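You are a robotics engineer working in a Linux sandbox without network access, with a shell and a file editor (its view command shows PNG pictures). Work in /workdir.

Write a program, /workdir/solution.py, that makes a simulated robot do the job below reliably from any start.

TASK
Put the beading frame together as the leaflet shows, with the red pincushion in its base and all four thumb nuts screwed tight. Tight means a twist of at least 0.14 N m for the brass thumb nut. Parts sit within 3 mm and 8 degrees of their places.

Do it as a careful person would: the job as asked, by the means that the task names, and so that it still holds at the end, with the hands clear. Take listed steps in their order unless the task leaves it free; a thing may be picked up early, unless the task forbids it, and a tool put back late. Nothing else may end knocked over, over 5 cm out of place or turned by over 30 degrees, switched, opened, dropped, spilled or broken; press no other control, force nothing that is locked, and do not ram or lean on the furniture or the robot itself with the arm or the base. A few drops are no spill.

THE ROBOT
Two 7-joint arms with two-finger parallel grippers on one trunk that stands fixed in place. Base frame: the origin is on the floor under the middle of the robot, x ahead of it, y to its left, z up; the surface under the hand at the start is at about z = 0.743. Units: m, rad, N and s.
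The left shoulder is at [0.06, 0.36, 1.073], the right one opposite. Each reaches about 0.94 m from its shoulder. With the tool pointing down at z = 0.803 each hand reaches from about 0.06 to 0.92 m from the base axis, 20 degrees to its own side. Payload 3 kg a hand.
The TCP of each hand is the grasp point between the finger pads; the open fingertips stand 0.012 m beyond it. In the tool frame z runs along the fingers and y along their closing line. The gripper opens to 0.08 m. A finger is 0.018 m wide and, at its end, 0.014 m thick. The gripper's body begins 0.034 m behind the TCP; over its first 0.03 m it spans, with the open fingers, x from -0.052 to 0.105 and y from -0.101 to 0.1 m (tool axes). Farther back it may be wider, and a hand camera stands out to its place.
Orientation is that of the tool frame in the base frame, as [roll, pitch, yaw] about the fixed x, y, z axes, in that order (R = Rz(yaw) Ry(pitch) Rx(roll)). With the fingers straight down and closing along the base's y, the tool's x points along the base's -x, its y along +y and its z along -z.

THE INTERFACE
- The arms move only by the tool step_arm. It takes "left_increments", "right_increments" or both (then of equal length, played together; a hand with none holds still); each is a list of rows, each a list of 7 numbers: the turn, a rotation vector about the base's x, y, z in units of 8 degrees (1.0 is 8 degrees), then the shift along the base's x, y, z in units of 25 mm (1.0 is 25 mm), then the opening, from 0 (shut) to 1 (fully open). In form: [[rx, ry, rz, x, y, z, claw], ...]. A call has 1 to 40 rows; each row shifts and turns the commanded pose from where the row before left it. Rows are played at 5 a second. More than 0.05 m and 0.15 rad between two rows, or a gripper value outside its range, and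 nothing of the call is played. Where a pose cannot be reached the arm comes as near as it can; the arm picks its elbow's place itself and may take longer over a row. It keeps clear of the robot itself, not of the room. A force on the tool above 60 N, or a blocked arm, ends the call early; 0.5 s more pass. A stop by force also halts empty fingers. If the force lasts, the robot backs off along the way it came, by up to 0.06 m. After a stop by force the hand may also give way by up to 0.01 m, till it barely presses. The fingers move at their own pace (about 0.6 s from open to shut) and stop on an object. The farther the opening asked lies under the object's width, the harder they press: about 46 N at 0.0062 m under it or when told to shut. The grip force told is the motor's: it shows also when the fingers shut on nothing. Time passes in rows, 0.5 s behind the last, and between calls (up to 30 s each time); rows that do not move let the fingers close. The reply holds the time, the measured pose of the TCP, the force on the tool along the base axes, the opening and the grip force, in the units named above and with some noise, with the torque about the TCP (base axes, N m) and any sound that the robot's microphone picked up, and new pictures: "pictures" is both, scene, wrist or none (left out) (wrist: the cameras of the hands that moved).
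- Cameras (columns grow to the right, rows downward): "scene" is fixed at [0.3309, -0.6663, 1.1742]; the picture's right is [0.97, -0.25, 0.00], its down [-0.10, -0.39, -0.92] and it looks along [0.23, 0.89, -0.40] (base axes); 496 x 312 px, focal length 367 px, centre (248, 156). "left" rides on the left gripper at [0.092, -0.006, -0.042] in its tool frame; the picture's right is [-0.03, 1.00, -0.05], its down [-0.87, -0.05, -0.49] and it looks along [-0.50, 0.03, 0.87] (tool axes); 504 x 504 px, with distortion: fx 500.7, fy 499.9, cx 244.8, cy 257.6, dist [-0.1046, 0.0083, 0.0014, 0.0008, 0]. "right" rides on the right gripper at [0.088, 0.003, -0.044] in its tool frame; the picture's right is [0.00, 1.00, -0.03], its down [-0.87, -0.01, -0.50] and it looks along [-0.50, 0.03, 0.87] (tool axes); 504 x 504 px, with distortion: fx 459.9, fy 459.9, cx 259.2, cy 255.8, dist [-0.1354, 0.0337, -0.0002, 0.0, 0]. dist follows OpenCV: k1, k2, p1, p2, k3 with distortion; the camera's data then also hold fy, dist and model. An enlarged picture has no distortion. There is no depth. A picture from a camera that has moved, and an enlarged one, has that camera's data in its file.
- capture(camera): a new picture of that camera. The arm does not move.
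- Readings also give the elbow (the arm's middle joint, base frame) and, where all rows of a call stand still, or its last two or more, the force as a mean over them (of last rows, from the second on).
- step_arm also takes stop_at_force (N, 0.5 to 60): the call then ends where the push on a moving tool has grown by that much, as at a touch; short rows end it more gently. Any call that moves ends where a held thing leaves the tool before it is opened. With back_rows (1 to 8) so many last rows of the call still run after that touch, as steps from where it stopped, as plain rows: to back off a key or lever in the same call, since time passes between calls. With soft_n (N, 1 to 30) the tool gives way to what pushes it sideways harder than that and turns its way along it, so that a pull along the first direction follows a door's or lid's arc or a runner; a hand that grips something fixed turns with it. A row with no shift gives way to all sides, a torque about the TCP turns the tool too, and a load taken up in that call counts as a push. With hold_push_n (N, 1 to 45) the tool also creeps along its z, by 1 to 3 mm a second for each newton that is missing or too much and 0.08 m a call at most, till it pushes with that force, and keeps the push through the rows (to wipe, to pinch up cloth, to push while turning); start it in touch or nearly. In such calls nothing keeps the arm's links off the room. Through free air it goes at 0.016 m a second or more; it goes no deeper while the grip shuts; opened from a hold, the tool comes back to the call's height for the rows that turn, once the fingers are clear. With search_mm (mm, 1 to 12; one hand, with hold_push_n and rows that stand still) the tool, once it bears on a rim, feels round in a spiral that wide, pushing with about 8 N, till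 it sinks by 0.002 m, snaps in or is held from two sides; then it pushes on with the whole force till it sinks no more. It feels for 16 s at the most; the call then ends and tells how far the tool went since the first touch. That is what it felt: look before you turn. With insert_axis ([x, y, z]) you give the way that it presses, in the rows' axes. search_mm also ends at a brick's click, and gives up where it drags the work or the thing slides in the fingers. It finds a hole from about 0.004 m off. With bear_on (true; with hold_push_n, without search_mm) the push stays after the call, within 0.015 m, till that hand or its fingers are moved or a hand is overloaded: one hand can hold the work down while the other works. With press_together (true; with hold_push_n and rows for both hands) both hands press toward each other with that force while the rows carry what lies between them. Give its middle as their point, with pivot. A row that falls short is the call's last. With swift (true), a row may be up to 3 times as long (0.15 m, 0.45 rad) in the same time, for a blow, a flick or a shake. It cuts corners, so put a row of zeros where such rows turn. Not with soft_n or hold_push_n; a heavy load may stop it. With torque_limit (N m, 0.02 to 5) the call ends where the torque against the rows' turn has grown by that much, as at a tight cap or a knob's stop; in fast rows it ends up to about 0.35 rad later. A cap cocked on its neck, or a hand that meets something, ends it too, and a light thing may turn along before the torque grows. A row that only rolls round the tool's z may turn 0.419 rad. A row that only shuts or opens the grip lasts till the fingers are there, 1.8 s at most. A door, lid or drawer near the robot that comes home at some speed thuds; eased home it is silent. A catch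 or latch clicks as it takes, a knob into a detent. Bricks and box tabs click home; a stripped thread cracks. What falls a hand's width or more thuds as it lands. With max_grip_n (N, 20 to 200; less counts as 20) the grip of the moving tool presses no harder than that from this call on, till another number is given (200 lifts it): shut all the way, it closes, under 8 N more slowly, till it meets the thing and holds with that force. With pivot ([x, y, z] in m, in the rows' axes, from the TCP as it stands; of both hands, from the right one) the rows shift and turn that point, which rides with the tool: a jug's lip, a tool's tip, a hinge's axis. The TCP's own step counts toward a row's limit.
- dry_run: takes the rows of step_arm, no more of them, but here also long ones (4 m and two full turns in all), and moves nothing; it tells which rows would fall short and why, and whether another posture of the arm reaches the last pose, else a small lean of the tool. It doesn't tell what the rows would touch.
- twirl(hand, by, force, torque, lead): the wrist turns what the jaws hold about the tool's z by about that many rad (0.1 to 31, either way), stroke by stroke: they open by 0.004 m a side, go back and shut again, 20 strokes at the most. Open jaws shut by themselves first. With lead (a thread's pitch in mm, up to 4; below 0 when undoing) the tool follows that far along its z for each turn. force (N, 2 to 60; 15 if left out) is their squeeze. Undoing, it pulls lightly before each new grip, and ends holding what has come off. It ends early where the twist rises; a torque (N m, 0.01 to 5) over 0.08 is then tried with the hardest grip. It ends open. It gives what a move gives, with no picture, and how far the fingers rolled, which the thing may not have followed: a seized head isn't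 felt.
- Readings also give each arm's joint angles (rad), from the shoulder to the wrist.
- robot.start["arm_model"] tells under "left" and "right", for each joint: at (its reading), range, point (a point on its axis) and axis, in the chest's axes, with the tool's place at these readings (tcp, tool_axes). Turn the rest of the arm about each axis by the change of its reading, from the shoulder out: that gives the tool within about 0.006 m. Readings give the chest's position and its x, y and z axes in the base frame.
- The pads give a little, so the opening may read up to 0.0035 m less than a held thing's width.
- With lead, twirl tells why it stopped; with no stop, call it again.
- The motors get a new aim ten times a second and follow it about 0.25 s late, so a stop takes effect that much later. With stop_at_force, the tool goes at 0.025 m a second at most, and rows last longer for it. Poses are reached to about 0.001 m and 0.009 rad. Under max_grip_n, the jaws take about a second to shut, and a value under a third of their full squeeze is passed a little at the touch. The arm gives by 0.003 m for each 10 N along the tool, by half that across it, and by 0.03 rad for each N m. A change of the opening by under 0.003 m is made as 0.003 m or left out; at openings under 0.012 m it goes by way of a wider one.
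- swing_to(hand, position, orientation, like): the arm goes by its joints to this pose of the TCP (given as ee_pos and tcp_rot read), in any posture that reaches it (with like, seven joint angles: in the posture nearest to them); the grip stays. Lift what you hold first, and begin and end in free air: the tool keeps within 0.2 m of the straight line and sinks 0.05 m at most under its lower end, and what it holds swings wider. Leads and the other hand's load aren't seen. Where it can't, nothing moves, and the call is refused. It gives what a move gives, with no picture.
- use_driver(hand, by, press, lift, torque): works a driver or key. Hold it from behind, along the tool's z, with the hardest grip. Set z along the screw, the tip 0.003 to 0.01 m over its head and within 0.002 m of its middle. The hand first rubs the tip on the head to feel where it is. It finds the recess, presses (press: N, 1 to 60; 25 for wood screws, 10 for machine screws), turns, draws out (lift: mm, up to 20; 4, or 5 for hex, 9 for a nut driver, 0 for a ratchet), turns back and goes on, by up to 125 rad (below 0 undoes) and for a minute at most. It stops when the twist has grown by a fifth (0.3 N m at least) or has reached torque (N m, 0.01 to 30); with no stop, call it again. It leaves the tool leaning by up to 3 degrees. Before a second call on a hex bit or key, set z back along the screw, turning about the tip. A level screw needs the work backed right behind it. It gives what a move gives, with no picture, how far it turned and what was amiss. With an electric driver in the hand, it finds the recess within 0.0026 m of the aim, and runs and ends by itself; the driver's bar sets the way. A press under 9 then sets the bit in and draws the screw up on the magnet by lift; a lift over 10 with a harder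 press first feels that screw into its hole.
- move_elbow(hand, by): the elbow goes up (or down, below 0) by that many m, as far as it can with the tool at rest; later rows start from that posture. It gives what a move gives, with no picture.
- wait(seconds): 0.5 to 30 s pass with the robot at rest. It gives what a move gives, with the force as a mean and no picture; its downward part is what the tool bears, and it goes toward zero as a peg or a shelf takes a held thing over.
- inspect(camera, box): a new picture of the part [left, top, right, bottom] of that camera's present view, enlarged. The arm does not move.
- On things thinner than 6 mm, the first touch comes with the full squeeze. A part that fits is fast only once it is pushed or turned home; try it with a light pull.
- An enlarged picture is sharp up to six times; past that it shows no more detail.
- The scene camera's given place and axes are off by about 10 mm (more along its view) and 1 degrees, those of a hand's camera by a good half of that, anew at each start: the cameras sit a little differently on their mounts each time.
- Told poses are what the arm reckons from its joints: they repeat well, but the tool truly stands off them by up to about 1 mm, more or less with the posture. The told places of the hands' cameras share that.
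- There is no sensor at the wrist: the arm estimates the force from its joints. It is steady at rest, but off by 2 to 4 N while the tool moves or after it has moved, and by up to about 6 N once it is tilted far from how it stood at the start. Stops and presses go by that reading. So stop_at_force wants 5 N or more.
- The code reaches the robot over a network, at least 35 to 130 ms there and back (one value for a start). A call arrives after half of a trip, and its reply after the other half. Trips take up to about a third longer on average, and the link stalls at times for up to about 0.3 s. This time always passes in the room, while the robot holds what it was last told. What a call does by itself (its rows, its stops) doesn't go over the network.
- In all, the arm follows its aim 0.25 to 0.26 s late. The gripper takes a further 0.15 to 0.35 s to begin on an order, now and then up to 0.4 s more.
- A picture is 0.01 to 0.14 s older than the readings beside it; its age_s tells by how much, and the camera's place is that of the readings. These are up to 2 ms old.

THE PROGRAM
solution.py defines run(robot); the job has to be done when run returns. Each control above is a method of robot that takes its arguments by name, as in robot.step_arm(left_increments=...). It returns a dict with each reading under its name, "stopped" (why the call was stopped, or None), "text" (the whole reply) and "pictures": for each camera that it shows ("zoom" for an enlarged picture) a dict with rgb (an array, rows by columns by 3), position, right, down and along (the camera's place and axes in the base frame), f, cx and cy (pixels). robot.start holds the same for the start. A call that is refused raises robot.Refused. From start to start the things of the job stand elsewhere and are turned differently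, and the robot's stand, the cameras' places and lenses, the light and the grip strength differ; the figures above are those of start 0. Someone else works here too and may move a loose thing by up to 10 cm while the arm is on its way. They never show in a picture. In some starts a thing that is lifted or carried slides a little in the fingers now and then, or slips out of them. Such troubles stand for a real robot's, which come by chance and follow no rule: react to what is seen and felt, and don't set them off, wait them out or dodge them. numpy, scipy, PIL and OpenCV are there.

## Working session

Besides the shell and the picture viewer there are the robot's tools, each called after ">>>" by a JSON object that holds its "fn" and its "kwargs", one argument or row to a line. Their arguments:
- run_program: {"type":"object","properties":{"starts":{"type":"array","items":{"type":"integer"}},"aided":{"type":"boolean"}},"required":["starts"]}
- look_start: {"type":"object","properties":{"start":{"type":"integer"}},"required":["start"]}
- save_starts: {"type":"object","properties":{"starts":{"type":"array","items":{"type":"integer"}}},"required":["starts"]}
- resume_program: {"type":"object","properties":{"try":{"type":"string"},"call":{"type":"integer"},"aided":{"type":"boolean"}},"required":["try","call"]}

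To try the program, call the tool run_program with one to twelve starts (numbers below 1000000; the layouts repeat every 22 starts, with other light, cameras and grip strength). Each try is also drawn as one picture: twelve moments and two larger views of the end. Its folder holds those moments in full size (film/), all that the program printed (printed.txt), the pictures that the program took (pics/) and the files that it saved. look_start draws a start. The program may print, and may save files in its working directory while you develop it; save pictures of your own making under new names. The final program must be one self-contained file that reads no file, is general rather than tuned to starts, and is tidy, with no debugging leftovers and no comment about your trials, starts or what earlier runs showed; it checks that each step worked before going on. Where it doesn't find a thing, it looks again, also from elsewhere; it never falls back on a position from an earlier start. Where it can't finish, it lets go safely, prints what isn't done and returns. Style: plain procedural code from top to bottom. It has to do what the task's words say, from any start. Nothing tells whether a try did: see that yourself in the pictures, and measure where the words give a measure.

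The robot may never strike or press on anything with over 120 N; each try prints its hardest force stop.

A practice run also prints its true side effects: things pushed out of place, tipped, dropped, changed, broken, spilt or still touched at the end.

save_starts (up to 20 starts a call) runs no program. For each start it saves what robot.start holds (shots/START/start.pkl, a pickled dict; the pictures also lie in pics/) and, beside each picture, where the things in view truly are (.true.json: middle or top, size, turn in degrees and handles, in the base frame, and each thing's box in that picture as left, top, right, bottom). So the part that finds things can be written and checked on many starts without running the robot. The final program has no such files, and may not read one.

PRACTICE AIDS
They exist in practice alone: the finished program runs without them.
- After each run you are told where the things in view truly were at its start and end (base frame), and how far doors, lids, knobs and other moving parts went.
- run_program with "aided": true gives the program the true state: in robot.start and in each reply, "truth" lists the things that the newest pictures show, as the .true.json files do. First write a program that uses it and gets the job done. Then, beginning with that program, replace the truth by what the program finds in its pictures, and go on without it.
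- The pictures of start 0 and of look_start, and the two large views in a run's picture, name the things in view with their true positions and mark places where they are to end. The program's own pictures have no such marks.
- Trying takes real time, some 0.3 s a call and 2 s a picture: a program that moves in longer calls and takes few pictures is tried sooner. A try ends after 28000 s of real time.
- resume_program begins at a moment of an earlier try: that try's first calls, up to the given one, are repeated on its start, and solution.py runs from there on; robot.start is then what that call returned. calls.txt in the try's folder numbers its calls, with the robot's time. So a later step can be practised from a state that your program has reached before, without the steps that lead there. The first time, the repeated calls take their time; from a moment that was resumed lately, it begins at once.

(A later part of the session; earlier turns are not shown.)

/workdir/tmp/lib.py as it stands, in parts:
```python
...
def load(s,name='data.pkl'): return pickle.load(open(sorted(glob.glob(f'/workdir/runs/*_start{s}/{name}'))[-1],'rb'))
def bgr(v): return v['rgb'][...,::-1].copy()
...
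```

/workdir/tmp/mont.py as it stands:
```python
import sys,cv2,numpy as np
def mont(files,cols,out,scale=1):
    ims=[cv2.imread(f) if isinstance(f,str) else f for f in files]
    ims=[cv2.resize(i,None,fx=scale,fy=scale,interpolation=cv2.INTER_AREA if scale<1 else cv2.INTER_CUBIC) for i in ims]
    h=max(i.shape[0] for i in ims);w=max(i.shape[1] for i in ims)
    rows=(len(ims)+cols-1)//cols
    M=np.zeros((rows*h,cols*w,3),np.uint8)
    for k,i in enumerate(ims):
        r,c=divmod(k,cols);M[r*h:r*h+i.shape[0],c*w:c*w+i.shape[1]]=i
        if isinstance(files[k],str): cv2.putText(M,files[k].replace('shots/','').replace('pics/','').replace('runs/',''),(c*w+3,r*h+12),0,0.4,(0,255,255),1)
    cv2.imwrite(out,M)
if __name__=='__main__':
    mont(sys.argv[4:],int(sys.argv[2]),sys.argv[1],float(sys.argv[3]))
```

```bash
cd /workdir && cat src/30_cam.py src/40_fit.py
```

```text
# ---------------------------------------------------------------- cameras

def told_frame(picture):
    left, _, right = np.linalg.svd(np.array([picture["right"], picture["down"], picture["along"]]).T)
    return pose(picture["position"], left @ right)


def camera_in_tool(job, hand):
    told = np.mean(job["told_mounts"][hand], axis=0)
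    left, _, right = np.linalg.svd(rot_of(told))
    return pose(place_of(told), left @ right) @ job["mount_error"][hand]


def raw_pixels(job, hand, tool, points):
    """Where the points lie in the hand camera's whole picture at that tool pose."""
    lens = job["lens"][hand]
    local = apply(inverse(tool @ camera_in_tool(job, hand)), points)
    flat = local[..., :2] / np.maximum(local[..., 2:], 0.01)
    radius = np.minimum(dot(flat, flat), 1.0)[..., None]
    k1, k2 = lens.get("dist", (0, 0))[:2]
    return flat * (1 + k1 * radius + k2 * radius ** 2) * lens["f"] + [lens["cx"], lens["cy"]]


def picture(job, hand, points=None):
    """An undistorted picture from the hand's camera, enlarged to the points if there are any."""
    if not job["at_rest"]:
        call(job, "wait", seconds=0.8)
    size = np.array(job["lens"][hand]["rgb"].shape[1::-1])
    low, side = np.zeros(2), size.min()
    if points is not None:
        pixels = np.clip(raw_pixels(job, hand, tool_pose(job, hand), points), 0, size)
        side = np.clip(np.ptp(pixels, axis=0).max(), side / 5, side)
        low = np.clip((pixels.min(0) + pixels.max(0) - side) / 2, 0, size - side)
    shot = call(job, "inspect", camera=hand, box=[int(v) for v in (*low, *(low + side))])["pictures"]["zoom"]
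    told = told_frame(shot)
    job["told_mounts"][hand].append(inverse(tool_pose(job, hand)) @ told)
    return {"rgb": np.asarray(shot["rgb"]), "hand": hand, "told": told, "frame": told @ job["mount_error"][hand],
            "f": shot["f"], "centre": np.array([shot["cx"], shot["cy"]]) - 0.5, "joints": joint_axes(job, hand)}


def project(view, points):
    local = (points - place_of(view["frame"])) @ rot_of(view["frame"])
    return local[..., :2] / np.maximum(local[..., 2:], 1e-3) * view["f"] + view["centre"]


def on_level(view, pixels, z):
    """Where the rays through the pixels meet the height z."""
    flat = (np.asarray(pixels, float) - view["centre"]) / view["f"]
    rays = rotate(view["frame"], np.concatenate([flat, np.ones_like(flat[..., :1])], -1))
    eye = place_of(view["frame"])
    return eye + rays * (z - eye[2]) / np.minimum(rays[..., 2:], -0.05)


def in_picture(view, pixels, margin=2):
    return np.all((pixels > margin) & (pixels < np.array(view["rgb"].shape[1::-1]) - 1 - margin), axis=-1)


def looking(job, hand, eye, target, roll=0.0):
    """The tool pose that puts the camera at eye, looking at the target."""
    along = unit(np.asarray(target, float) - eye)
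    level = np.stack([np.cos(roll), np.sin(roll), np.zeros_like(roll)], -1)
    right = unit(np.cross(level, along))
    frame = pose(eye, np.stack(np.broadcast_arrays(right, np.cross(along, right), along), -1))
    return frame @ inverse(camera_in_tool(job, hand))


def park(job, hand):
    move(job, hand, pose([0.34, 0.37 * SIDE[hand], 1.2], DOWN))


def survey(job):
    """Overlapping pictures from high above, as far to each side of the base as the kit may lie."""
    views, best = [], (None, None, 0.0)
    for hand, extent in (("left", 0.33), ("right", 0.42)):
        park(job, OTHER[hand])
        for index in range(8 if hand == "left" else 6):
            aside = 0.10 + 0.07 * index
            if index > 3 and (best[2] < 0.1 or aside > SIDE[hand] * best[0][1, 3] + extent):
                break
            eye_x, eye_z, target_x = (0.42, 1.30, 0.55) if index % 2 else (0.56, 1.26, 0.74)
            eye, target = np.array([eye_x, SIDE[hand] * aside, eye_z]), [target_x, SIDE[hand] * (0.03 + 0.09 * index), 0.74]
            move(job, hand, looking(job, hand, eye, target))
            views.append(picture(job, hand))
            best = max(best, spot_base(views[-1]), key=lambda found: found[2])
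    return views, best[0] if best[2] > 0.1 else None


def views_round_base(job, hand, base):
    """Pictures of the base from several sides, with the hand pointing at it and rolling about its own axis."""
    target, side, views = place_of(base), SIDE[hand], []
    corners = apply(base, grid([-0.125, 0.125], [-0.095, 0.095], [0]))
    leans = grid(np.linspace(-0.8, 0.8, 17), np.linspace(-0.8, 0.8, 17), [0])
    leans = leans[length(leans) <= 0.81]
    for distance, lean, rolls in ((0.31, (0, 0), (1.4, 0, -1.5, -3)), (0.33, (0.5, -0.3), (-2.2,)),
                                  (0.42, (0.4, 0.5), (-2.8, -0.8, 1.2)), (0.33, (-0.3, 0.5), (0,))):
        options = []
        for extra in (0, 0.04, 0.08, 0.12, 0.16):
            along = unit(leans - Z)
            tips = target - (distance + extra) * along
            tools = np.array([rolled(hand, tips, along, roll) for roll in rolls])
            lowest = tips[:, 2] - 0.1 * length(along[:, :2]) + 0.03
            misfit = length(leans[:, :2] - np.multiply(lean, [1, -side])) + 3 * extra
            misfit += 10 * np.maximum(strain(hand, tools).max(0) - 0.8, 0) + 100 * np.maximum(1.05 - np.minimum(lowest, tips[:, 2] - 0.012), 0)
            options.append((misfit.min(), tools[:, misfit.argmin()]))
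        for tool in min(options, key=lambda option: option[0])[1]:
            move(job, hand, tool)
            views.append(picture(job, hand, corners))
    return views


def new_job(robot):
    job = {"robot": robot, "now": dict(robot.start), "lens": dict(robot.start["pictures"]), "at_rest": True,
           "mount_error": {hand: np.eye(4) for hand in HANDS}, "opening": {hand: FULL_OPENING for hand in HANDS}}
    job["aim"] = {hand: tool_pose(job, hand) for hand in HANDS}
    job["told_mounts"] = {hand: [inverse(job["aim"][hand]) @ told_frame(job["lens"][hand])] for hand in HANDS}
    return job


# ---------------------------------------------------------------- fitting shapes to the edges in pictures

def shades(view, blur):
    """Brightness and two colour differences, blurred by about that many pixels."""
    level = int(np.clip(np.round(2 * np.log2(max(blur, 0.1) / 0.7)), 0, 7))
    cache = view.setdefault("shades", {})
    if level not in cache:
        mix = np.float32([[1 / 3, 1 / 3, 1 / 3], [1.3, -1.3, 0], [0.5, 0.5, -1]])
        cache[level] = cv2.GaussianBlur(view["rgb"].astype(np.float32) @ mix.T, (0, 0), 0.7 * 2 ** (level / 2))
    return cache[level]


def sample(image, pixels):
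    flat = pixels.reshape(-1, 2).astype(np.float32)
    rows = np.resize(flat, (len(flat) // 1024 + 1, 1024, 2))
    values = cv2.remap(image, rows, None, cv2.INTER_LINEAR, borderMode=cv2.BORDER_REPLICATE)
    return values.reshape((-1,) + image.shape[2:])[:len(flat)].reshape(pixels.shape[:-1] + image.shape[2:])


def hidden(points, eye, solids, reach=0.12):
    steps = np.geomspace(1.2 * MM, reach, 26)[:, None, None]
    return (distance_to(solids, points + steps * unit(eye - points)) < -0.2 * MM).any(0)


def visible_edges(shape, frame, eye):
    """Edge samples that face the eye: their places, their sideways directions as seen from there, their kinds."""
    eye = apply(inverse(frame), eye)
    sight = unit(eye - shape["points"])
    first, second = (dot(normal, sight) for normal in shape["normals"])
    keep = np.flatnonzero(np.where(shape["kinds"] == OUTLINE, first * second < 0, np.maximum(first, second) > 0.1))
    keep = keep[~hidden(shape["points"][keep], eye, shape["solids"])]
    across = np.where((shape["kinds"] == OUTLINE)[:, None], sum(shape["normals"]), np.cross(shape["directions"], sight))
    across = unit(across - dot(across, sight)[:, None] * sight)
    return apply(frame, shape["points"][keep]), rotate(frame, across[keep]), shape["kinds"][keep]


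def measure_edges(view, points, across, kinds, reach):
    """How far sideways of each sample the picture shows an edge, and how plainly (0 to 1)."""
    pixel = np.median(length(points - place_of(view["frame"]))) / view["f"]
    reach = max(reach, 1.5 * pixel)
    blur = max(0.7 * pixel, reach / 7)
    offsets = np.linspace(-1.2, 1.2, 25) * reach
    along = unit(np.cross(across, points - place_of(view["frame"])))[:, None] * blur
    line = points[:, None] + across[:, None] * offsets[:, None]
    image = shades(view, blur / pixel)
    step = across[:, None] * blur
    a, b, c, d = (sample(image, project(view, line + i * step + j * along)) for i in (-1, 1) for j in (-1, 1))
    change, drift = (c + d - a - b) / 2, (b + d - a - c) / 2
    strength = np.where((kinds == RIM)[:, None], change[..., 0], length(change)) - 0.7 * length(drift)
    before, middle, after = strength[:, :-2], strength[:, 1:-1], strength[:, 2:]
    plain = np.where((middle >= before) & (middle > after), np.maximum(middle, 0), 0)
    plain = plain ** 2 / (plain ** 2 + 7.0 ** 2)
    best = np.arange(len(points)), (plain * np.maximum(middle, 0) ** 0.25 * np.exp(-(offsets[1:-1] / reach) ** 2)).argmax(1)
    fine = (after[best] - before[best]) / np.maximum(2 * (2 * middle[best] - before[best] - after[best]), 1e-6)
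    return offsets[1:-1][best[1]] + np.clip(fine, -0.5, 0.5) * 0.1 * reach, plain[best], pixel


def collect_edges(views, shape, frame, reach, covers=()):
    """Per view: (view, places, sideways directions, offsets, plainness, pixel size) of the shape's edges."""
    found = []
    for view in views:
        eye = place_of(view["frame"])
        points, across, kinds = visible_edges(shape, frame, eye)
        keep = in_picture(view, project(view, points), 4)
        for solids, where in covers:
            keep &= ~hidden(apply(inverse(where), points), apply(inverse(where), eye), solids)
        if keep.sum() > 5:
            found.append((view, points[keep], across[keep], *measure_edges(view, points[keep], across[keep], kinds[keep], reach)))
    return found


def robust_step(rows, offsets, weights, noise, slack, drift):
    """Least squares that discounts outliers and keeps drift + step within about slack."""
    step = np.zeros(rows.shape[1])
    for widen in (3, 2, 1, 1):
        trust = weights / noise ** 2 / (1 + ((offsets - rows @ step) / (widen * noise)) ** 2) ** 2 / 6
        step = np.linalg.solve(rows.T @ (rows * trust[:, None]) + np.diag(slack ** -2.0),
                               rows.T @ (trust * offsets) - drift / slack ** 2)
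    return step


def motion_rows(points, across, frame):
    """How a turn and shift of the frame, in its own axes, moves each point sideways."""
    return np.c_[np.cross(points - place_of(frame), across) @ rot_of(frame), across @ rot_of(frame)]


def fit(views, shape, guess, reaches, slack, covers=()):
    """Refines a pose. Gives the pose and the share of the shape's edges that the pictures confirm."""
    frame, drift = guess, np.zeros(6)
    for reach in reaches:
        found = collect_edges(views, shape, frame, reach * MM, covers)
        if not found:
            return guess, 0.0
        points, across, offsets, plain = (np.concatenate([edges[k] for edges in found]) for k in (1, 2, 3, 4))
        noise = np.concatenate([np.full(len(edges[1]), max(0.3 * reach * MM, 0.5 * edges[5])) for edges in found])
        rows = motion_rows(points, across, frame)
        step = robust_step(rows, offsets, plain, noise, np.asarray(slack), drift)
        frame, drift = nudged(frame, step), drift + step
    return frame, float(np.mean(plain * np.exp(-0.5 * ((offsets - rows @ step) / (1.3 * noise)) ** 2)))


def peaks(image, spacing, count):
    rows, columns = np.nonzero(image == ndimage.maximum_filter(image, spacing))
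    order = np.argsort(-image[rows, columns])[:count]
    return rows[order], columns[order]


def dark_spots(view, width, z, count=40):
    """Places of the small dark spots in a picture, taken to lie at height z, and their contrast."""
    blur = 0.3 * width * view["f"] * -view["frame"][2, 2] / (view["frame"][2, 3] - z)
    light = cv2.GaussianBlur(np.log(view["rgb"].astype(np.float32).mean(-1) + 12), (0, 0), 0.6 * blur)
    size = 2 * int(2.8 * blur + 1) + 1
    depth = cv2.morphologyEx(light, cv2.MORPH_BLACKHAT, np.ones((size, size), np.uint8))
    for line in (np.ones((1, size)), np.ones((size, 1)), np.eye(size), np.eye(size)[::-1]):
        depth = np.minimum(depth, cv2.morphologyEx(light, cv2.MORPH_BLACKHAT, line.astype(np.uint8)))
    depth = cv2.GaussianBlur(depth, (0, 0), blur)
    rows, columns = peaks(depth, size, count)
    return on_level(view, np.c_[columns, rows], z), depth[rows, columns]


def spot_base(view):
    """A rough pose of the base from the pattern of its five sockets in one picture, and how plain that is."""
    spots, contrast = dark_spots(view, 12.5 * MM, NOMINAL_TABLE + 25 * MM)
    half_angle = np.arctan2(65, 95)
    best = None, None, 0.0
    for (middle, centre), (_, corner) in itertools.permutations(enumerate(spots), 2):
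        arm = corner - centre
        if 0.092 < length(arm) < 0.135:
            other = turn(-2 * half_angle * Z) @ arm
            gaps = length(spots - (centre + np.array([arm, -arm, other, -other]))[:, None])
            members = [middle, *gaps.argmin(1)]
            score = np.sort(contrast[members])[:3].mean() * np.exp(-(gaps.min(1).max() / 0.006) ** 2)
            if score > best[2]:
                best = pose(centre, turn((np.arctan2(arm[1], arm[0]) - half_angle) * Z)), length(arm) / 0.1151, score
    return best


def sight_sockets(view, base, scale):
    """Which of the base's sockets a picture shows, and where they are in the camera's frame."""
    sockets = np.array([hole[1] for hole in DRAWINGS["base"]["holes"]]) * MM * scale
    spots, contrast = dark_spots(view, 12.5 * MM, base[2, 3])
    misses = spots - apply(base, sockets)[:, None]
    merit = contrast * np.exp(-(length(misses) / 0.025) ** 2)
    seen = (merit.max(1) > 0.05) & in_picture(view, project(view, spots[merit.argmax(1)]), 15)
    if seen.sum() < 3:
        return None
    pixels = project(view, spots[merit.argmax(1)][seen])
    change = least_squares(lambda c: np.r_[(project(view, apply(nudged(base, c), sockets[seen])) - pixels).ravel(), 30 * c],
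                           np.zeros(6)).x
    frame, score = fit([view], rims_only(make_shape(DRAWINGS["base"], scale)), nudged(base, change), (3, 2, 1, 1), [0.05] * 6)
    return (seen, apply(inverse(view["frame"]) @ frame, sockets[seen])) if score > 0.55 else None


def calibrate(job, views, base):
    """Finds how both hand cameras truly sit, the base's pose and the kit's scale from pictures of the base."""
    sockets, scale = np.array([hole[1] for hole in DRAWINGS["base"]["holes"]]) * MM, 0.965
    sightings = [(view, *found) for view in views if (found := sight_sockets(view, base, scale))]
    if any(sum(view["hand"] == hand for view, *_ in sightings) < 5 for hand in HANDS):
        return False
    errors = {hand: np.eye(4) for hand in HANDS}
    # Unknowns: the base and its scale, each hand's camera mount and joint offsets, and a little jitter per picture.
    slack = np.r_[1e-6, 1e-6, [0.05] * 5, np.tile([0.02] * 6 + [0.0015] * 6, 2),
                  np.tile([0.0002] * 3 + [0.0001] * 3, len(sightings))]
    for noise in (20, 5, 3, 2, 2):
        rows, offsets = [], []
        for index, (view, seen, local) in enumerate(sightings):
            camera, first = view["told"] @ errors[view["hand"]], 7 + 12 * HANDS.index(view["hand"])
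            points = apply(base, sockets[seen] * scale)
            for axis in rot_of(camera).T[:2]:
                across = unit(np.cross(rotate(camera, local), axis))
                block = np.zeros((len(points), len(slack)))
                block[:, :7] = np.c_[motion_rows(points, across, base), dot(points - place_of(base), across)]
                for column in (first, 31 + 6 * index):
                    block[:, column:column + 6] = -motion_rows(points, across, camera)
                for joint, (direction, pivot) in enumerate(view["joints"][:6]):
                    block[:, first + 6 + joint] = -dot(np.cross(direction, points - pivot), across)
                rows.append(block)
                offsets.append(dot(apply(camera, local) - points, across))
        step = robust_step(np.vstack(rows), np.concatenate(offsets), 5000.0, noise * MM, slack, 0)
        errors = {hand: nudged(errors[hand], step[7 + 12 * k:13 + 12 * k]) for k, hand in enumerate(HANDS)}
        base, scale = nudged(base, step[:6]), scale * (1 + step[6])
    for view in views:
        view["frame"] = view["told"] @ errors[view["hand"]]
    job.update(mount_error=errors, base=base, scale=scale, table=base[2, 3] - 26 * MM * scale,
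               shapes={kind: make_shape(drawing, scale) for kind, drawing in DRAWINGS.items()})
    return True


def rims_only(shape):
    keep = shape["kinds"] == RIM
    return {**shape, **{key: shape[key][keep] for key in ("points", "directions", "kinds")},
            "normals": tuple(normal[keep] for normal in shape["normals"])}
```

```bash
cd /workdir && cat dev/exp1.py tmp/lib.py tmp/ed.py; cat runs/011_start2/log.txt | head -150
```

```text
def run(robot):
    import pickle
    np.set_printoptions(precision=2,suppress=True,linewidth=200)
    LOG=open('log.txt','w')
    def log(*a): print(*a,file=LOG,flush=True)
    job=new_job(robot);out={}
    for h in HANDS: move(job,h,shifted(job['aim'][h],Z*(1.15-job['aim'][h][2,3])))
    V,base=survey(job);out['survey']=V;out['cal']=[]
    for h in('right','left'):
        park(job,OTHER[h]);out['cal']+=views_round_base(job,h,base)
    log(calibrate(job,V+out['cal'],base),job['scale'],place_of(job['base']))
    s=job['scale']*MM;SH=job['shapes'];base=job['base']
    def truth(name): return [t for t in job['now']['truth'] if t['name']==name]
    T0={n:truth(n) for n in('frame leg','side slat','taped roller','brass thumb nut','red pincushion')}
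    def up(h,z=.95): move(job,h,shifted(job['aim'][h],Z*(z-job['aim'][h][2,3])))
    def go(h,T):
        up(h,max(.95,T[2,3]));move(job,h,shifted(T,Z*max(0,.95-T[2,3])));move(job,h,T)
    def grip(h,w,**k): job['opening'][h]=w;follow(job,h,[job['aim'][h]]*2,**k)
    def settle(h,T):
        move(job,h,T)
        for i in range(8):
            call(job,'wait',seconds=.5);N=tool_pose(job,h);e=place_of(T)-place_of(N);r=turn_vector(rot_of(T)@rot_of(N).T)
            if length(e[:2])<.3*MM and length(r)<.005: break
            A=job['aim'][h];move(job,h,pose(place_of(A)+.6*e,turn(.5*r)@rot_of(A)))
        log('  settle',i,e*1e3,r*1e3)
    def look(h,T,sh,f,r,slack=[.02,.02,.1,.002,.002,.002],c=None):
        c=place_of(f) if c is None else c
        vs=[]
        for d in(T[:3,1]*.06+Z*.11,Z*.06):
            go(h,shifted(T,d)) if not vs else move(job,h,shifted(T,d));vs.append(picture(job,h,c+r*np.r_[np.eye(3),-np.eye(3)]))
        g,q=fit(vs,sh,f,(3,2,1.5,1,.7,.5),slack);log('  look',(place_of(g)-place_of(f))*1e3,turn_vector(rot_of(g)@rot_of(f).T)/DEG,round(q,2));out.setdefault('looks',[]).append((vs,g));return g
    def best(h,Ts): return min(Ts,key=lambda T:abs(wrist_roll(h,T)+.3))
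    def side(h,kind,G):
        o=OTHER[h];T=pose([.5,-.08*SIDE[o],1.05],DOWN);move(job,h,T);own=picture(job,h);Tm=tool_pose(job,h);f=Tm@inverse(G)
        g,q=fit([own],SH[kind],f,(2,1.5,1,.7,.5),[.03]*3+[.001]*3);log('  inhand',place_of(inverse(Tm)@g)*1e3-place_of(inverse(G))*1e3,turn_vector(rot_of(inverse(Tm)@g@G))/DEG,q)
        if kind not in out:
            move(job,o,looking(job,o,np.array([.5,.2*SIDE[o],1.04]),[.5,-.08*SIDE[o],1.03],-SIDE[o]*np.pi/2))
            out[kind]=(own,picture(job,o,np.array([.5,-.08*SIDE[o],1.04])+.06*np.r_[np.eye(3),-np.eye(3)]),f);park(job,o)
    def fr(h): return np.array(job['now'][h+'_wrist_force'])
    def lower(h,T,frm):
        settle(h,shifted(T,Z*frm));f0=fr(h)
        r=move(job,h,shifted(T,-Z*.004),stop_at_force=8);log('  lower',r,(place_of(tool_pose(job,h))-place_of(T))*1e3,fr(h)-f0,extra())
        for F in(8,20,40):
            r=follow(job,h,[job['aim'][h]]*6,hold_push_n=F,**({'search_mm':3} if F==8 else {}));job['aim'][h]=tool_pose(job,h);log('  push',F,r,(place_of(tool_pose(job,h))-place_of(T))*1e3,fr(h)-f0,extra())
    def extra(): return [l for l in job['now']['text'].split('\n') if not l.startswith(('left_','right_','chest','left joints','right joints'))]
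    def transfer(h,kind,f,Gs,goals,w,frm,r):
        log(kind,h);park(job,OTHER[h]);job['opening'][h]=w+.02
        G=min(Gs,key=lambda G:abs(wrist_roll(h,f@G)+.3));f=look(h,f@G,SH[kind],f,r,c=place_of(f@G))
        settle(h,f@G);grip(h,0);log('  grip',job['now'][h+'_grip_width'],job['now'][h+'_grip_force']);up(h);side(h,kind,G)
        goal=min(goals,key=lambda g:abs(wrist_roll(h,base@g@G)+.3))
        if kind in('leg','cushion'): b=look(h,shifted(base@goal@G,Z*.02),rims_only(SH['base']),base,.02,[1e-5,1e-5,1e-3,.002,.002,.002],place_of(base@goal))
        else: b=base;go(h,shifted(b@goal@G,Z*.05))
        lower(h,b@goal@G,frm)
        if kind=='nut':
            for k in range(3):
                call(job,'twirl',hand=h,by=20,force=15,torque=TQ.pop(0) if k==0 else .2,lead=1.0);job['aim'][h]=tool_pose(job,h)
                log('  twirl',(place_of(tool_pose(job,h))-place_of(b@goal@G))*1e3,job['now'][h+'_grip_width'],extra(),[(t['centre'],t['yaw']) for t in truth('brass thumb nut') if t['centre'][2]>.8])
                if job['now']['stopped']: break
        grip(h,w+.015);up(h)
    def yaws(n,z): return [pose([0,0,z],turn(Z*k*2*np.pi/n)@DOWN) for k in range(n)]
    def at(x,y,z,n,a=0): return [pose(np.array([x,y,z])*s,turn(Z*(a+k*2*np.pi/n))) for k in range(n)]
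    def tf(t,dz,dy=0): return pose(np.array(t['centre'])+Z*dz*s,turn(Z*(t['yaw']+dy)*DEG))
    TQ=[.2,.3,.5,1.0]
    try:
        transfer('right','cushion',tf(T0['red pincushion'][0],-10),yaws(8,22*s),at(0,0,0,8),.044,.017,.04)
        for t,(x,y) in zip(T0['frame leg'][::-1],grid([-95,95],[-65,65])): transfer('right','leg',tf(t,-36),yaws(4,56*s),at(x,y,0,4),.02,.019,.05)
        for t,x in zip(T0['side slat'],(-95,95)): transfer('left','slat',tf(t,0,90),yaws(2,.004),at(x,0,65,2,np.pi/2),.018,.031,.09)
        for t,y in zip(T0['taped roller'],(-65,65)): transfer('left','roller',tf(t,0),yaws(2,.002),at(0,y,76,2),.016,.021,.11)
        for t,(x,y) in zip(T0['brass thumb nut'],grid([-95,95],[-65,65])): transfer('right','nut',tf(t,0),yaws(8,.0075),at(x,y,89,8),.026,.009,.03)
    finally:
        out['job']={k:v for k,v in job.items() if k!='robot'}
        for v in out['survey']+out['cal']+[v for l in out['looks'] for v in l[0]]: v.pop('shades',None)
        pickle.dump(out,open('exp.pkl','wb'))
import glob,pickle,sys,time,os
sys.path.insert(0,'/workdir/tmp')
from mont import mont
for _f in sorted(glob.glob('/workdir/src/*.py')): exec(compile(open(_f).read(),_f,'exec'))
np.set_printoptions(precision=3,suppress=True,linewidth=200)
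def load(s,name='data.pkl'): return pickle.load(open(sorted(glob.glob(f'/workdir/runs/*_start{s}/{name}'))[-1],'rb'))
def bgr(v): return v['rgb'][...,::-1].copy()
def overlay(v,items,k=1):
    im=cv2.resize(bgr(v),None,fx=k,fy=k,interpolation=cv2.INTER_CUBIC)
    for sh,f in items:
        P=visible_edges(sh,f,place_of(v['frame']))[0]
        for q in project(v,P):
            if abs(q).max()<2000: cv2.circle(im,tuple((((q+.5)*k-.5)*16).astype(int).tolist()),14,(0,255,0),-1,cv2.LINE_AA,4)
    return im
def paramfit(groups,draw,p,reaches=(2,1.5,1,1,.6,.6)):
    p=np.array(p,float)
    for reach in reaches:
        A=[];b=[];w=[]
        for gi,g in enumerate(groups):
            views,f,s=g;sh=make_shape(draw(p+1e-4),s);D=[(make_shape(draw(p+1e-4+1e-6*e),s)['points']-sh['points'])/1e-9 for e in np.eye(len(p))]
            for v,P,N,off,pl,px in collect_edges(views,sh,f,reach*MM):
                idx=length(apply(inverse(f),P)[:,None]-sh['points']).argmin(1)
                r=np.zeros((len(P),len(p)+6*len(groups)));r[:,:len(p)]=np.array([dot(rotate(f,d[idx]),N) for d in D]).T
                r[:,len(p)+6*gi:len(p)+6*gi+6]=motion_rows(P,N,f);A.append(r);b.append(off);w.append(pl)
        st=robust_step(np.vstack(A),np.concatenate(b),np.concatenate(w),.3*reach*MM,np.r_[[.002]*len(p),np.tile([.03]*3+[.002]*3,len(groups))],0)
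        p+=st[:len(p)]*1e3
        for gi,g in enumerate(groups): g[1]=nudged(g[1],st[len(p)+6*gi:len(p)+6*gi+6])
    return p
def sub(f,a,b):
    f='/workdir/'+f if not f.startswith('/') else f
    s=open(f).read();assert s.count(a)==1,(f,a,s.count(a));open(f,'w').write(s.replace(a,b))
def subfn(f,name,new):
    import re
    f='/workdir/'+f
    s=open(f).read();m=re.search(r'^def '+name+r'\(.*?(?=^\S|\Z)',s,re.S|re.M);assert m,name
    open(f,'w').write(s[:m.start()]+(new.strip('\n')+'\n\n\n' if new.strip() else '')+s[m.end():])
True 0.9926170765767862 [0.68 0.01 0.76]
cushion right
  look [ 0.19 -0.7   1.44] [ 0.38 -0.48 -0.32] 0.57
  settle 7 [ 0.3  -0.35 -0.05] [-4.45  3.14 -2.38]
  grip 0.0294 35.2
  inhand [-0.12  0.15 -0.22] [-0.16  0.58  0.  ] 0.18396012727744512
  look [ 0.46  0.11 -0.73] [ 0. -0.  0.] 0.68
  settle 1 [0.09 0.04 0.74] [ 3.96  1.1  -1.86]
  lower stopped in row 1 (right hand): the force on the tool changed by as much as was asked; the commanded pose now lies on the row's line, as far along as the tool got [-0.79  0.46  1.36] [-0.2 -0.7 -0.6] ['clock: 189.6', "stopped in row 1 (right hand): the force on the tool changed by as much as was asked; the commanded pose now lies on the row's line, as far along as the tool got"]
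  push 8 None [-0.19 -0.84  1.26] [-3.6  5.   6.6] ['clock: 206.7', 'the right tool went since the first touch: [0.0006, -0.0012, -0.0001]']
  push 20 None [ 0.01 -0.84  1.26] [-8.1  1.6 20.2] ['clock: 208.5']
  push 40 None [ 0.01 -0.84  1.26] [-18.3  -4.8  40. ] ['clock: 210.2']
leg right
  look [ 0.96 -0.36 -0.5 ] [-0.34 -0.54 -2.4 ] 0.44
  settle 7 [ 0.85 -0.22 -0.65] [-0.1  -1.17 -3.47]
  grip 0.0192 37.2
  inhand [0.09 0.26 0.07] [-0.44 -0.64  0.16] 0.5741837875534138
  look [-0.9  -1.03  0.38] [-0. -0. -0.] 0.61
  settle 5 [ 0.11 -0.14  0.7 ] [-0.58  2.   -1.12]
  lower stopped in row 1 (right hand): the force on the tool changed by as much as was asked; the commanded pose now lies on the row's line, as far along as the tool got [ 0.49 -0.26  0.1 ] [-0.3 -0.6  0.8] ['clock: 275.4', 'stops so far: 1, the hardest at 65 N', "stopped in row 1 (right hand): the force on the tool changed by as much as was asked; the commanded pose now lies on the row's line, as far along as the tool got"]
  push 8 None [-1.41 -1.06  0.1 ] [ 2.6 -6.4  9.1] ['clock: 292.5', 'the right tool went since the first touch: [-0.0022, -0.0011, 0.0]', 'stops so far: 1, the hardest at 65 N']
  push 20 None [-1.21 -1.26  0.1 ] [-1.  -7.6 19.5] ['clock: 294.2', 'stops so far: 1, the hardest at 65 N']
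  push 40 None [-0.81 -1.16 -0.2 ] [-8.3 -9.2 39.4] ['clock: 296.0', 'stops so far: 1, the hardest at 65 N']
leg right
  look [ 0.59 -0.8  -1.21] [-0.2  -0.26 -0.91] 0.46
  settle 6 [-0.06 -0.    1.95] [-3.75  0.44 -2.62]
  grip 0.0192 36.8
  inhand [-0.13  0.5   0.01] [-0.87  0.72  0.24] 0.33721713815983684
  look [-2.21 -0.01  0.79] [-0.  0. -0.] 0.57
  settle 7 [ 0.16 -0.04  0.61] [-0.41  0.   -3.14]
  lower stopped in row 2 (right hand): the force on the tool changed by as much as was asked; the commanded pose now lies on the row's line, as far along as the tool got [-0.96  0.94 -1.61] [ 0.  -1.3  0.3] ['clock: 350.5', 'stops so far: 1, the hardest at 65 N', "stopped in row 2 (right hand): the force on the tool changed by as much as was asked; the commanded pose now lies on the row's line, as far along as the tool got"]
  push 8 None [-2.26  2.14 -2.21] [-1.8 -6.2  9.4] ['clock: 367.5', 'the right tool went since the first touch: [-0.0014, 0.0012, -0.0004]', 'stops so far: 1, the hardest at 65 N']
  push 20 None [-2.06  2.24 -2.21] [-5.4 -6.1 21.2] ['clock: 369.2', 'stops so far: 1, the hardest at 65 N']
  push 40 None [-1.96  2.24 -2.21] [-11.9 -10.1  42.1] ['clock: 371.0', 'stops so far: 1, the hardest at 65 N']
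leg right
  look [-0.75 -0.78 -0.75] [-0.07 -0.13 -1.38] 0.44
  settle 7 [0.62 0.09 2.21] [1.76 0.52 2.39]
  grip 0.0192 36.6
  inhand [-0.21 -0.29 -0.37] [ 0.04 -0.52 -0.2 ] 0.4310312111908666
  look [ 0.81 -1.05 -0.59] [-0.  0. -0.] 0.65
  settle 7 [31.69 -0.16 -7.27] [ 2.98 -6.6  -8.5 ]
  lower None [-191.99    5.46   41.67] [0.2 0.9 0.2] ['clock: 441.9', 'stops so far: 1, the hardest at 65 N']
  push 8 None [-195.19    7.56  -11.63] [-1.4 -2.3  9.7] ['clock: 462.0', 'the right tool went since the first touch: [-0.0011, 0.003, 0.0]', 'stops so far: 1, the hardest at 65 N']
  push 20 None [-194.69    8.06  -11.13] [-4.5 -4.3 20.5] ['clock: 463.8', 'stops so far: 1, the hardest at 65 N']
  push 40 None [-193.89    9.86  -11.63] [-6.5 -4.8 38.6] ['clock: 465.5', 'stops so far: 1, the hardest at 65 N']
leg right
  look [-0.89 -2.68  0.88] [0.29 0.33 2.28] 0.2
  settle 7 [ 1.74 -0.56  3.53] [ 4.33 -1.04 -2.  ]
  grip 0.0192 37.7
  inhand [-0.07 -0.58 -0.1 ] [ 0.38 -0.4  -0.14] 0.4672636341205074
  look [0.66 1.1  0.9 ] [ 0.  0. -0.] 0.53
  settle 7 [ 0.   -0.04  0.81] [ 3.97 -5.62 -1.49]
  lower stopped in row 1 (right hand): the force on the tool changed by as much as was asked; the commanded pose now lies on the row's line, as far along as the tool got [-1.   -0.46 12.99] [0.4 0.6 1.4] ['clock: 527.4', 'stops so far: 1, the hardest at 65 N', "stopped in row 1 (right hand): the force on the tool changed by as much as was asked; the commanded pose now lies on the row's line, as far along as the tool got"]
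  push 8 stopped in row 6 (right hand): it sank and bears again, or is held from two sides; the commanded pose is now the measured one [-0.2   0.84 -1.91] [0.9 1.1 1. ] ['clock: 531.3', 'the right tool went since the first touch: [0.0006, 0.001, -0.0148]', 'stops so far: 1, the hardest at 65 N', 'stopped in row 6 (right hand): it sank and bears again, or is held from two sides; the commanded pose is now the measured one']
  push 20 None [-0.    0.94 -1.91] [-6.8 -4.9 21.2] ['clock: 533.0', 'stops so far: 1, the hardest at 65 N']
  push 40 None [ 0.6   1.24 -2.01] [-14.2 -10.5  41.4] ['clock: 534.8', 'stops so far: 1, the hardest at 65 N']
slat left
  look [ 0.11 -0.86  0.06] [0.19 0.08 0.01] 0.8
  settle 7 [-0.08 -0.37 -3.14] [-1.16 -2.49  0.15]
  grip 0.0231 36.3
  inhand [ 1.24 -0.13  0.71] [-0.1  -2.07  0.35] 0.4373514360086135
  settle 7 [-0.   -0.27 -0.15] [ 1.54 -7.01  1.92]
  lower stopped in row 1 (left hand): the force on the tool changed by as much as was asked; the commanded pose now lies on the row's line, as far along as the tool got [-0.6   0.07  7.35] [ 0.3  2.2 -1. ] ['clock: 605.4', 'stops so far: 1, the hardest at 65 N', "stopped in row 1 (left hand): the force on the tool changed by as much as was asked; the commanded pose now lies on the row's line, as far along as the tool got"]
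  push 8 None [-0.4  -1.13  5.55] [-0.6  4.2  8.8] ['clock: 622.6', 'the left tool went since the first touch: [-0.0001, -0.001, -0.0001]', 'stops so far: 1, the hardest at 65 N']
  push 20 None [-0.2  -1.23  5.45] [-6.   8.2 22.5] ['clock: 624.4', 'stops so far: 1, the hardest at 65 N']
  push 40 None [ 0.2  -2.93  5.05] [-10.    9.   41.2] ['clock: 626.1', 'stops so far: 1, the hardest at 65 N']
slat left
  look [ 1.01 -3.56 -0.01] [ 0.16  0.1  -1.62] 0.8
  settle 7 [-0.09 -0.37 -3.01] [-6.36 -4.01 -2.4 ]
  grip 0.0231 36.9
  inhand [0.19 0.07 0.02] [0.04 0.18 0.84] 0.24662467326552745
  settle 7 [-0.15  0.32  0.35] [-4.54  7.03  1.91]
  lower stopped in row 2 (left hand): the force on the tool changed by as much as was asked; the commanded pose now lies on the row's line, as far along as the tool got [-0.45  0.08  2.05] [-0.8 -0.6  1.1] ['clock: 684.8', 'stops so far: 2, the hardest at 231 N', "stopped in row 2 (left hand): the force on the tool changed by as much as was asked; the commanded pose now lies on the row's line, as far along as the tool got"]
  push 8 stopped in row 6 (left hand): it sank and bears again, or is held from two sides; the commanded pose is now the measured one [-0.65  1.98 -7.75] [ 1.  -0.6  1. ] ['clock: 693.2', 'the left tool went since the first touch: [-0.0008, 0.0022, -0.0086]', 'stops so far: 2, the hardest at 231 N', 'stopped in row 6 (left hand): it sank and bears again, or is held from two sides; the commanded pose is now the measured one']
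  push 20 None [  1.85   1.68 -10.95] [ 7.4 -0.2 17.3] ['clock: 694.9', 'stops so far: 2, the hardest at 231 N']
  push 40 None [  5.55   1.38 -19.85] [18.2 -1.9 34.5] ['clock: 696.7', 'stops so far: 2, the hardest at 231 N']
roller left
  look [ 1.04  0.41 -0.08] [-0.07  0.17  1.3 ] 0.08
  settle 7 [ 0.44  0.31 -0.38] [-1.84 -6.69 -0.09]
  grip 0.0213 36.9
  inhand [ 0.11 -0.23 -0.22] [ 0.21 -0.34 -0.57] 0.34697368012546304
  settle 7 [0.34 0.1  0.47] [0.01 1.59 0.13]
  lower None [-0.64 -0.5  -1.97] [1.4 1.2 3.3] ['clock: 769.7', 'stops so far: 3, the hardest at 231 N']
  push 8 stopped in row 6 (left hand): it sank and bears again, or is held from two sides; the commanded pose is now the measured one [  2.26  -0.2  -13.47] [ 0.6 -0.9  3.1] ['clock: 772.8', 'the left tool went since the first touch: [0.0018, 0.0005, -0.0108]', 'stops so far: 3, the hardest at 231 N', 'stopped in row 6 (left hand): it sank and bears again, or is held from two sides; the commanded pose is now the measured one']
  push 20 None [  5.46  -1.6  -19.07] [ 2.7  1.8 18.1] ['clock: 774.6', 'stops so far: 3, the hardest at 231 N']
  push 40 None [  9.36  -2.1  -20.97] [ 4.6  3.6 40.1] ['clock: 776.3', 'stops so far: 3, the hardest at 231 N']
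roller left
  look [-0.8  -0.26 -1.19] [-0.17  0.53 -0.34] 0.03
  settle 7 [ 0.02 -0.25 -0.09] [ 3.15 -5.6  -3.86]
  grip 0.0 25.7
  inhand [-0.03 -0.06 -0.03] [-0.    0.08 -0.17] 0.05564553671891817
  settle 7 [-0.09  0.66  0.27] [-0.02 -3.59 -4.87]
  lower None [-0.41 -0.16 -4.47] [-1.  -1.3 -0.4] ['clock: 837.0', 'stops so far: 4, the hardest at 231 N']
  push 8 stopped in row 6 (left hand): it sank and bears again, or is held from two sides; the commanded pose is now the measured one [ -0.91  -2.26 -64.07] [-1.1 -1.3 -0.4] ['clock: 843.3', 'the left tool went since the first touch: [-0.0004, -0.0014, -0.0136]', 'stops so far: 4, the hardest at 231 N', 'stopped in row 6 (left hand): it sank and bears again, or is held from two sides; the commanded pose is now the measured one']
  push 20 None [ -0.61  -2.06 -64.27] [-9.6  2.5 20. ] ['clock: 845.1', 'stops so far: 4, the hardest at 231 N']
  push 40 None [ -0.61  -1.96 -64.37] [-16.5   4.5  39. ] ['clock: 846.8', 'stops so far: 4, the hardest at 231 N']
nut right
  look [ 0.05 -0.83  0.02] [-0.18  0.25 -0.32] 0.61
  settle 7 [-0.02 -0.31  0.02] [-3.58  1.85 -2.4 ]
  grip 0.0249 36.6
  inhand [ 0.02 -0.26  0.1 ] [-0.22 -0.06 -0.  ] 0.41035625876154513
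  settle 1 [0.12 0.   0.17] [-1.7   1.13 -3.86]
  lower stopped in row 1 (right hand): the force on the tool changed by as much as was asked; the commanded pose now lies on the row's line, as far along as the tool got [0.18 0.1  7.43] [-1.3  0.2  0.5] ['clock: 905.1', 'stops so far: 5, the hardest at 231 N', "stopped in row 1 (right hand): the force on the tool changed by as much as was asked; the commanded pose now lies on the row's line, as far along as the tool got"]
  push 8 None [0.88 2.3  7.53] [-0.9 -0.5  8.5] ['clock: 922.2', 'the right tool went since the first touch: [0.0005, 0.0026, 0.0001]', 'stops so far: 5, the hardest at 231 N']
  push 20 None [1.68 2.4  6.73] [-2.4 -0.3 19.8] ['clock: 924.0', 'stops so far: 5, the hardest at 231 N']
  push 40 None [  3.78   6.2  -14.37] [ 0.6  3.2 32.2] ['clock: 925.7', 'stops so far: 5, the hardest at 231 N']
  twirl [  1.08   4.4  -14.17] 0.0048 ['clock: 956.7', 'heard: thud', 'stops so far: 5, the hardest at 231 N', 'fingers rolled: 2.461', 'strokes: 3', 'stopped: the grip shut on nothing'] []
nut right
  look [-0.73 -0.1   0.03] [-0.31  0.12 -0.16] 0.6
  settle 7 [-0.22  0.24  0.03] [0.33 5.5  0.69]
  grip 0.0249 37.1
  inhand [0.17 0.03 0.15] [-0.21 -0.02 -0.01] 0.4027944048794535
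  settle 7 [-0.22  0.16 -0.23] [-5.39 -2.49  4.14]
  lower stopped in row 1 (right hand): the force on the tool changed by as much as was asked; the commanded pose now lies on the row's line, as far along as the tool got [0.22 0.54 7.73] [ 1.5 -0.2  1.5] ['clock: 1012.9', 'stops so far: 5, the hardest at 231 N', "stopped in row 1 (right hand): the force on the tool changed by as much as was asked; the commanded pose now lies on the row's line, as far along as the tool got"]
  push 8 None [-0.78  1.84  6.03] [ 2.  -2.8  9.6] ['clock: 1030.0', 'the right tool went since the first touch: [-0.0015, 0.0014, -0.0014]', 'stops so far: 5, the hardest at 231 N']
  push 20 None [-0.58  2.74  6.33] [ 0.9 -3.3 22. ] ['clock: 1031.8', 'stops so far: 5, the hardest at 231 N']
  push 40 None [0.92 4.04 5.73] [-2.1 -1.9 40.4] ['clock: 1033.5', 'stops so far: 5, the hardest at 231 N']
  twirl [ -0.18   3.54 -14.17] 0.015 ['clock: 1035.3', 'stops so far: 5, the hardest at 231 N', 'fingers rolled: 0.0', 'strokes: 0', 'stopped: the grip shut on nothing'] [([0.617, -0.08, 0.855], 180.0)]
nut right
  look [ 0.09 -0.09 -0.21] [-0.24 -0.17 -0.1 ] 0.57
  settle 1 [-0.23 -0.16  0.29] [ 1.32  0.2  -1.47]
  grip 0.0249 37.1
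  inhand [-0.12 -0.28 -0.12] [-0.28 -0.01 -0.  ] 0.37309750810622033
  settle 7 [20.77 13.09  1.47] [-2.61 -2.47 44.14]
  lower None [-120.67  -81.59  -10.67] [-0.2 -0.3 -0.6] ['clock: 1084.2', 'stops so far: 5, the hardest at 231 N']
  push 8 None [-124.37  -79.99  -81.57] [ 0.2 -4.2  8.7] ['clock: 1105.6', 'the right tool went since the first touch: [-0.0032, 0.0004, -0.0001]', 'stops so far: 5, the hardest at 231 N']
  push 20 None [-124.37  -79.89  -81.77] [-4.  -4.8 21.5] ['clock: 1107.3', 'stops so far: 5, the hardest at 231 N']
  push 40 None [-123.67  -79.59  -83.67] [-10.9  -8.9  41.8] ['clock: 1109.1', 'stops so far: 5, the hardest at 231 N']
  twirl [-122.77  -80.29  -83.57] 0.0 ['clock: 1173.5', 'stops so far: 5, the hardest at 231 N', 'fingers rolled: 2.112', 'strokes: 3', 'stopped: the grip shut on nothing'] [([0.641, -0.091, 0.855], 153.0)]
nut right
  look [-0.49 -0.24  0.43] [0.02 0.36 0.1 ] 0.51
  settle 7 [-2.34  0.75 -8.77] [-14.96   2.34  -5.6 ]
  grip 0.0252 36.9
  inhand [-0.48  0.06 -0.42] [ 0.18  0.08 -0.  ] 0.41097064663801736
  settle 7 [-0.06 -0.35 -0.53] [ 6.06 -3.85 -4.86]
  lower None [ 3.56 -2.15 23.83] [ 0.9 -1.3 -1.9] ['clock: 1230.2', 'stops so far: 6, the hardest at 231 N']
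  push 8 None [  0.76   0.15 -56.07] [ 1.2  0.  -1.2] ['clock: 1242.8', 'stops so far: 6, the hardest at 231 N']
  push 20 None [ -0.14   1.95 -82.87] [-4.  -5.4 16.1] ['clock: 1244.6', 'stops so far: 6, the hardest at 231 N']
  push 40 None [  0.36   2.75 -83.07] [-10.9 -10.5  41.3] ['clock: 1246.3', 'stops so far: 6, the hardest at 231 N']
  twirl [ 36.76   0.45 -77.17] 0.0591 ['clock: 1310.0', 'stops so far: 6, the hardest at 231 N', 'fingers rolled: 14.835', 'strokes: 6'] [([0.606, -0.087, 0.855], 141.0)]
  twirl [ 38.66   0.25 -74.97] 0.0396 ['clock: 1374.1', 'stops so far: 6, the hardest at 231 N', 'fingers rolled: 15.708', 'strokes: 6'] [([0.606, -0.087, 0.855], 141.0)]
  twirl [ 38.36   0.55 -73.07] 0.0387 ['clock: 1437.3', 'stops so far: 6, the hardest at 231 N', 'fingers rolled: 15.708', 'strokes: 6'] [([0.606, -0.087, 0.855], 141.0)]
```

```bash
cd /workdir && cat > tmp/v1.py <<'E'
exec(open('/workdir/tmp/lib.py').read())
D=load(2,'exp.pkl')
ims=[]
for k in ('cushion','leg','slat','roller','nut'): ims.append(bgr(D[k][1]))
print([i.shape for i in ims])
import inspect as I
print(open('/workdir/tmp/mont.py').read())
cv2.imwrite('tmp/a.png',np.vstack([np.hstack([cv2.resize(i,(500,500)) for i in (ims+[ims[0]*0])[r*3:r*3+3]]) for r in range(2)]))
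ims=[bgr(D[k][0]) for k in ('cushion','leg','slat','roller','nut')]
cv2.imwrite('tmp/b.png',np.vstack([np.hstack([cv2.resize(i,(450,450)) for i in (ims+[ims[0]*0])[r*3:r*3+3]]) for r in range(2)]))
E
python3 tmp/v1.py
```

```text
[(504, 504, 3), (504, 504, 3), (504, 504, 3), (504, 504, 3), (504, 504, 3)]
import sys,cv2,numpy as np
def mont(files,cols,out,scale=1):
    ims=[cv2.imread(f) if isinstance(f,str) else f for f in files]
    ims=[cv2.resize(i,None,fx=scale,fy=scale,interpolation=cv2.INTER_AREA if scale<1 else cv2.INTER_CUBIC) for i in ims]
    h=max(i.shape[0] for i in ims);w=max(i.shape[1] for i in ims)
    rows=(len(ims)+cols-1)//cols
    M=np.zeros((rows*h,cols*w,3),np.uint8)
    for k,i in enumerate(ims):
        r,c=divmod(k,cols);M[r*h:r*h+i.shape[0],c*w:c*w+i.shape[1]]=i
        if isinstance(files[k],str): cv2.putText(M,files[k].replace('shots/','').replace('pics/','').replace('runs/',''),(c*w+3,r*h+12),0,0.4,(0,255,255),1)
    cv2.imwrite(out,M)
if __name__=='__main__':
    mont(sys.argv[4:],int(sys.argv[2]),sys.argv[1],float(sys.argv[3]))
```

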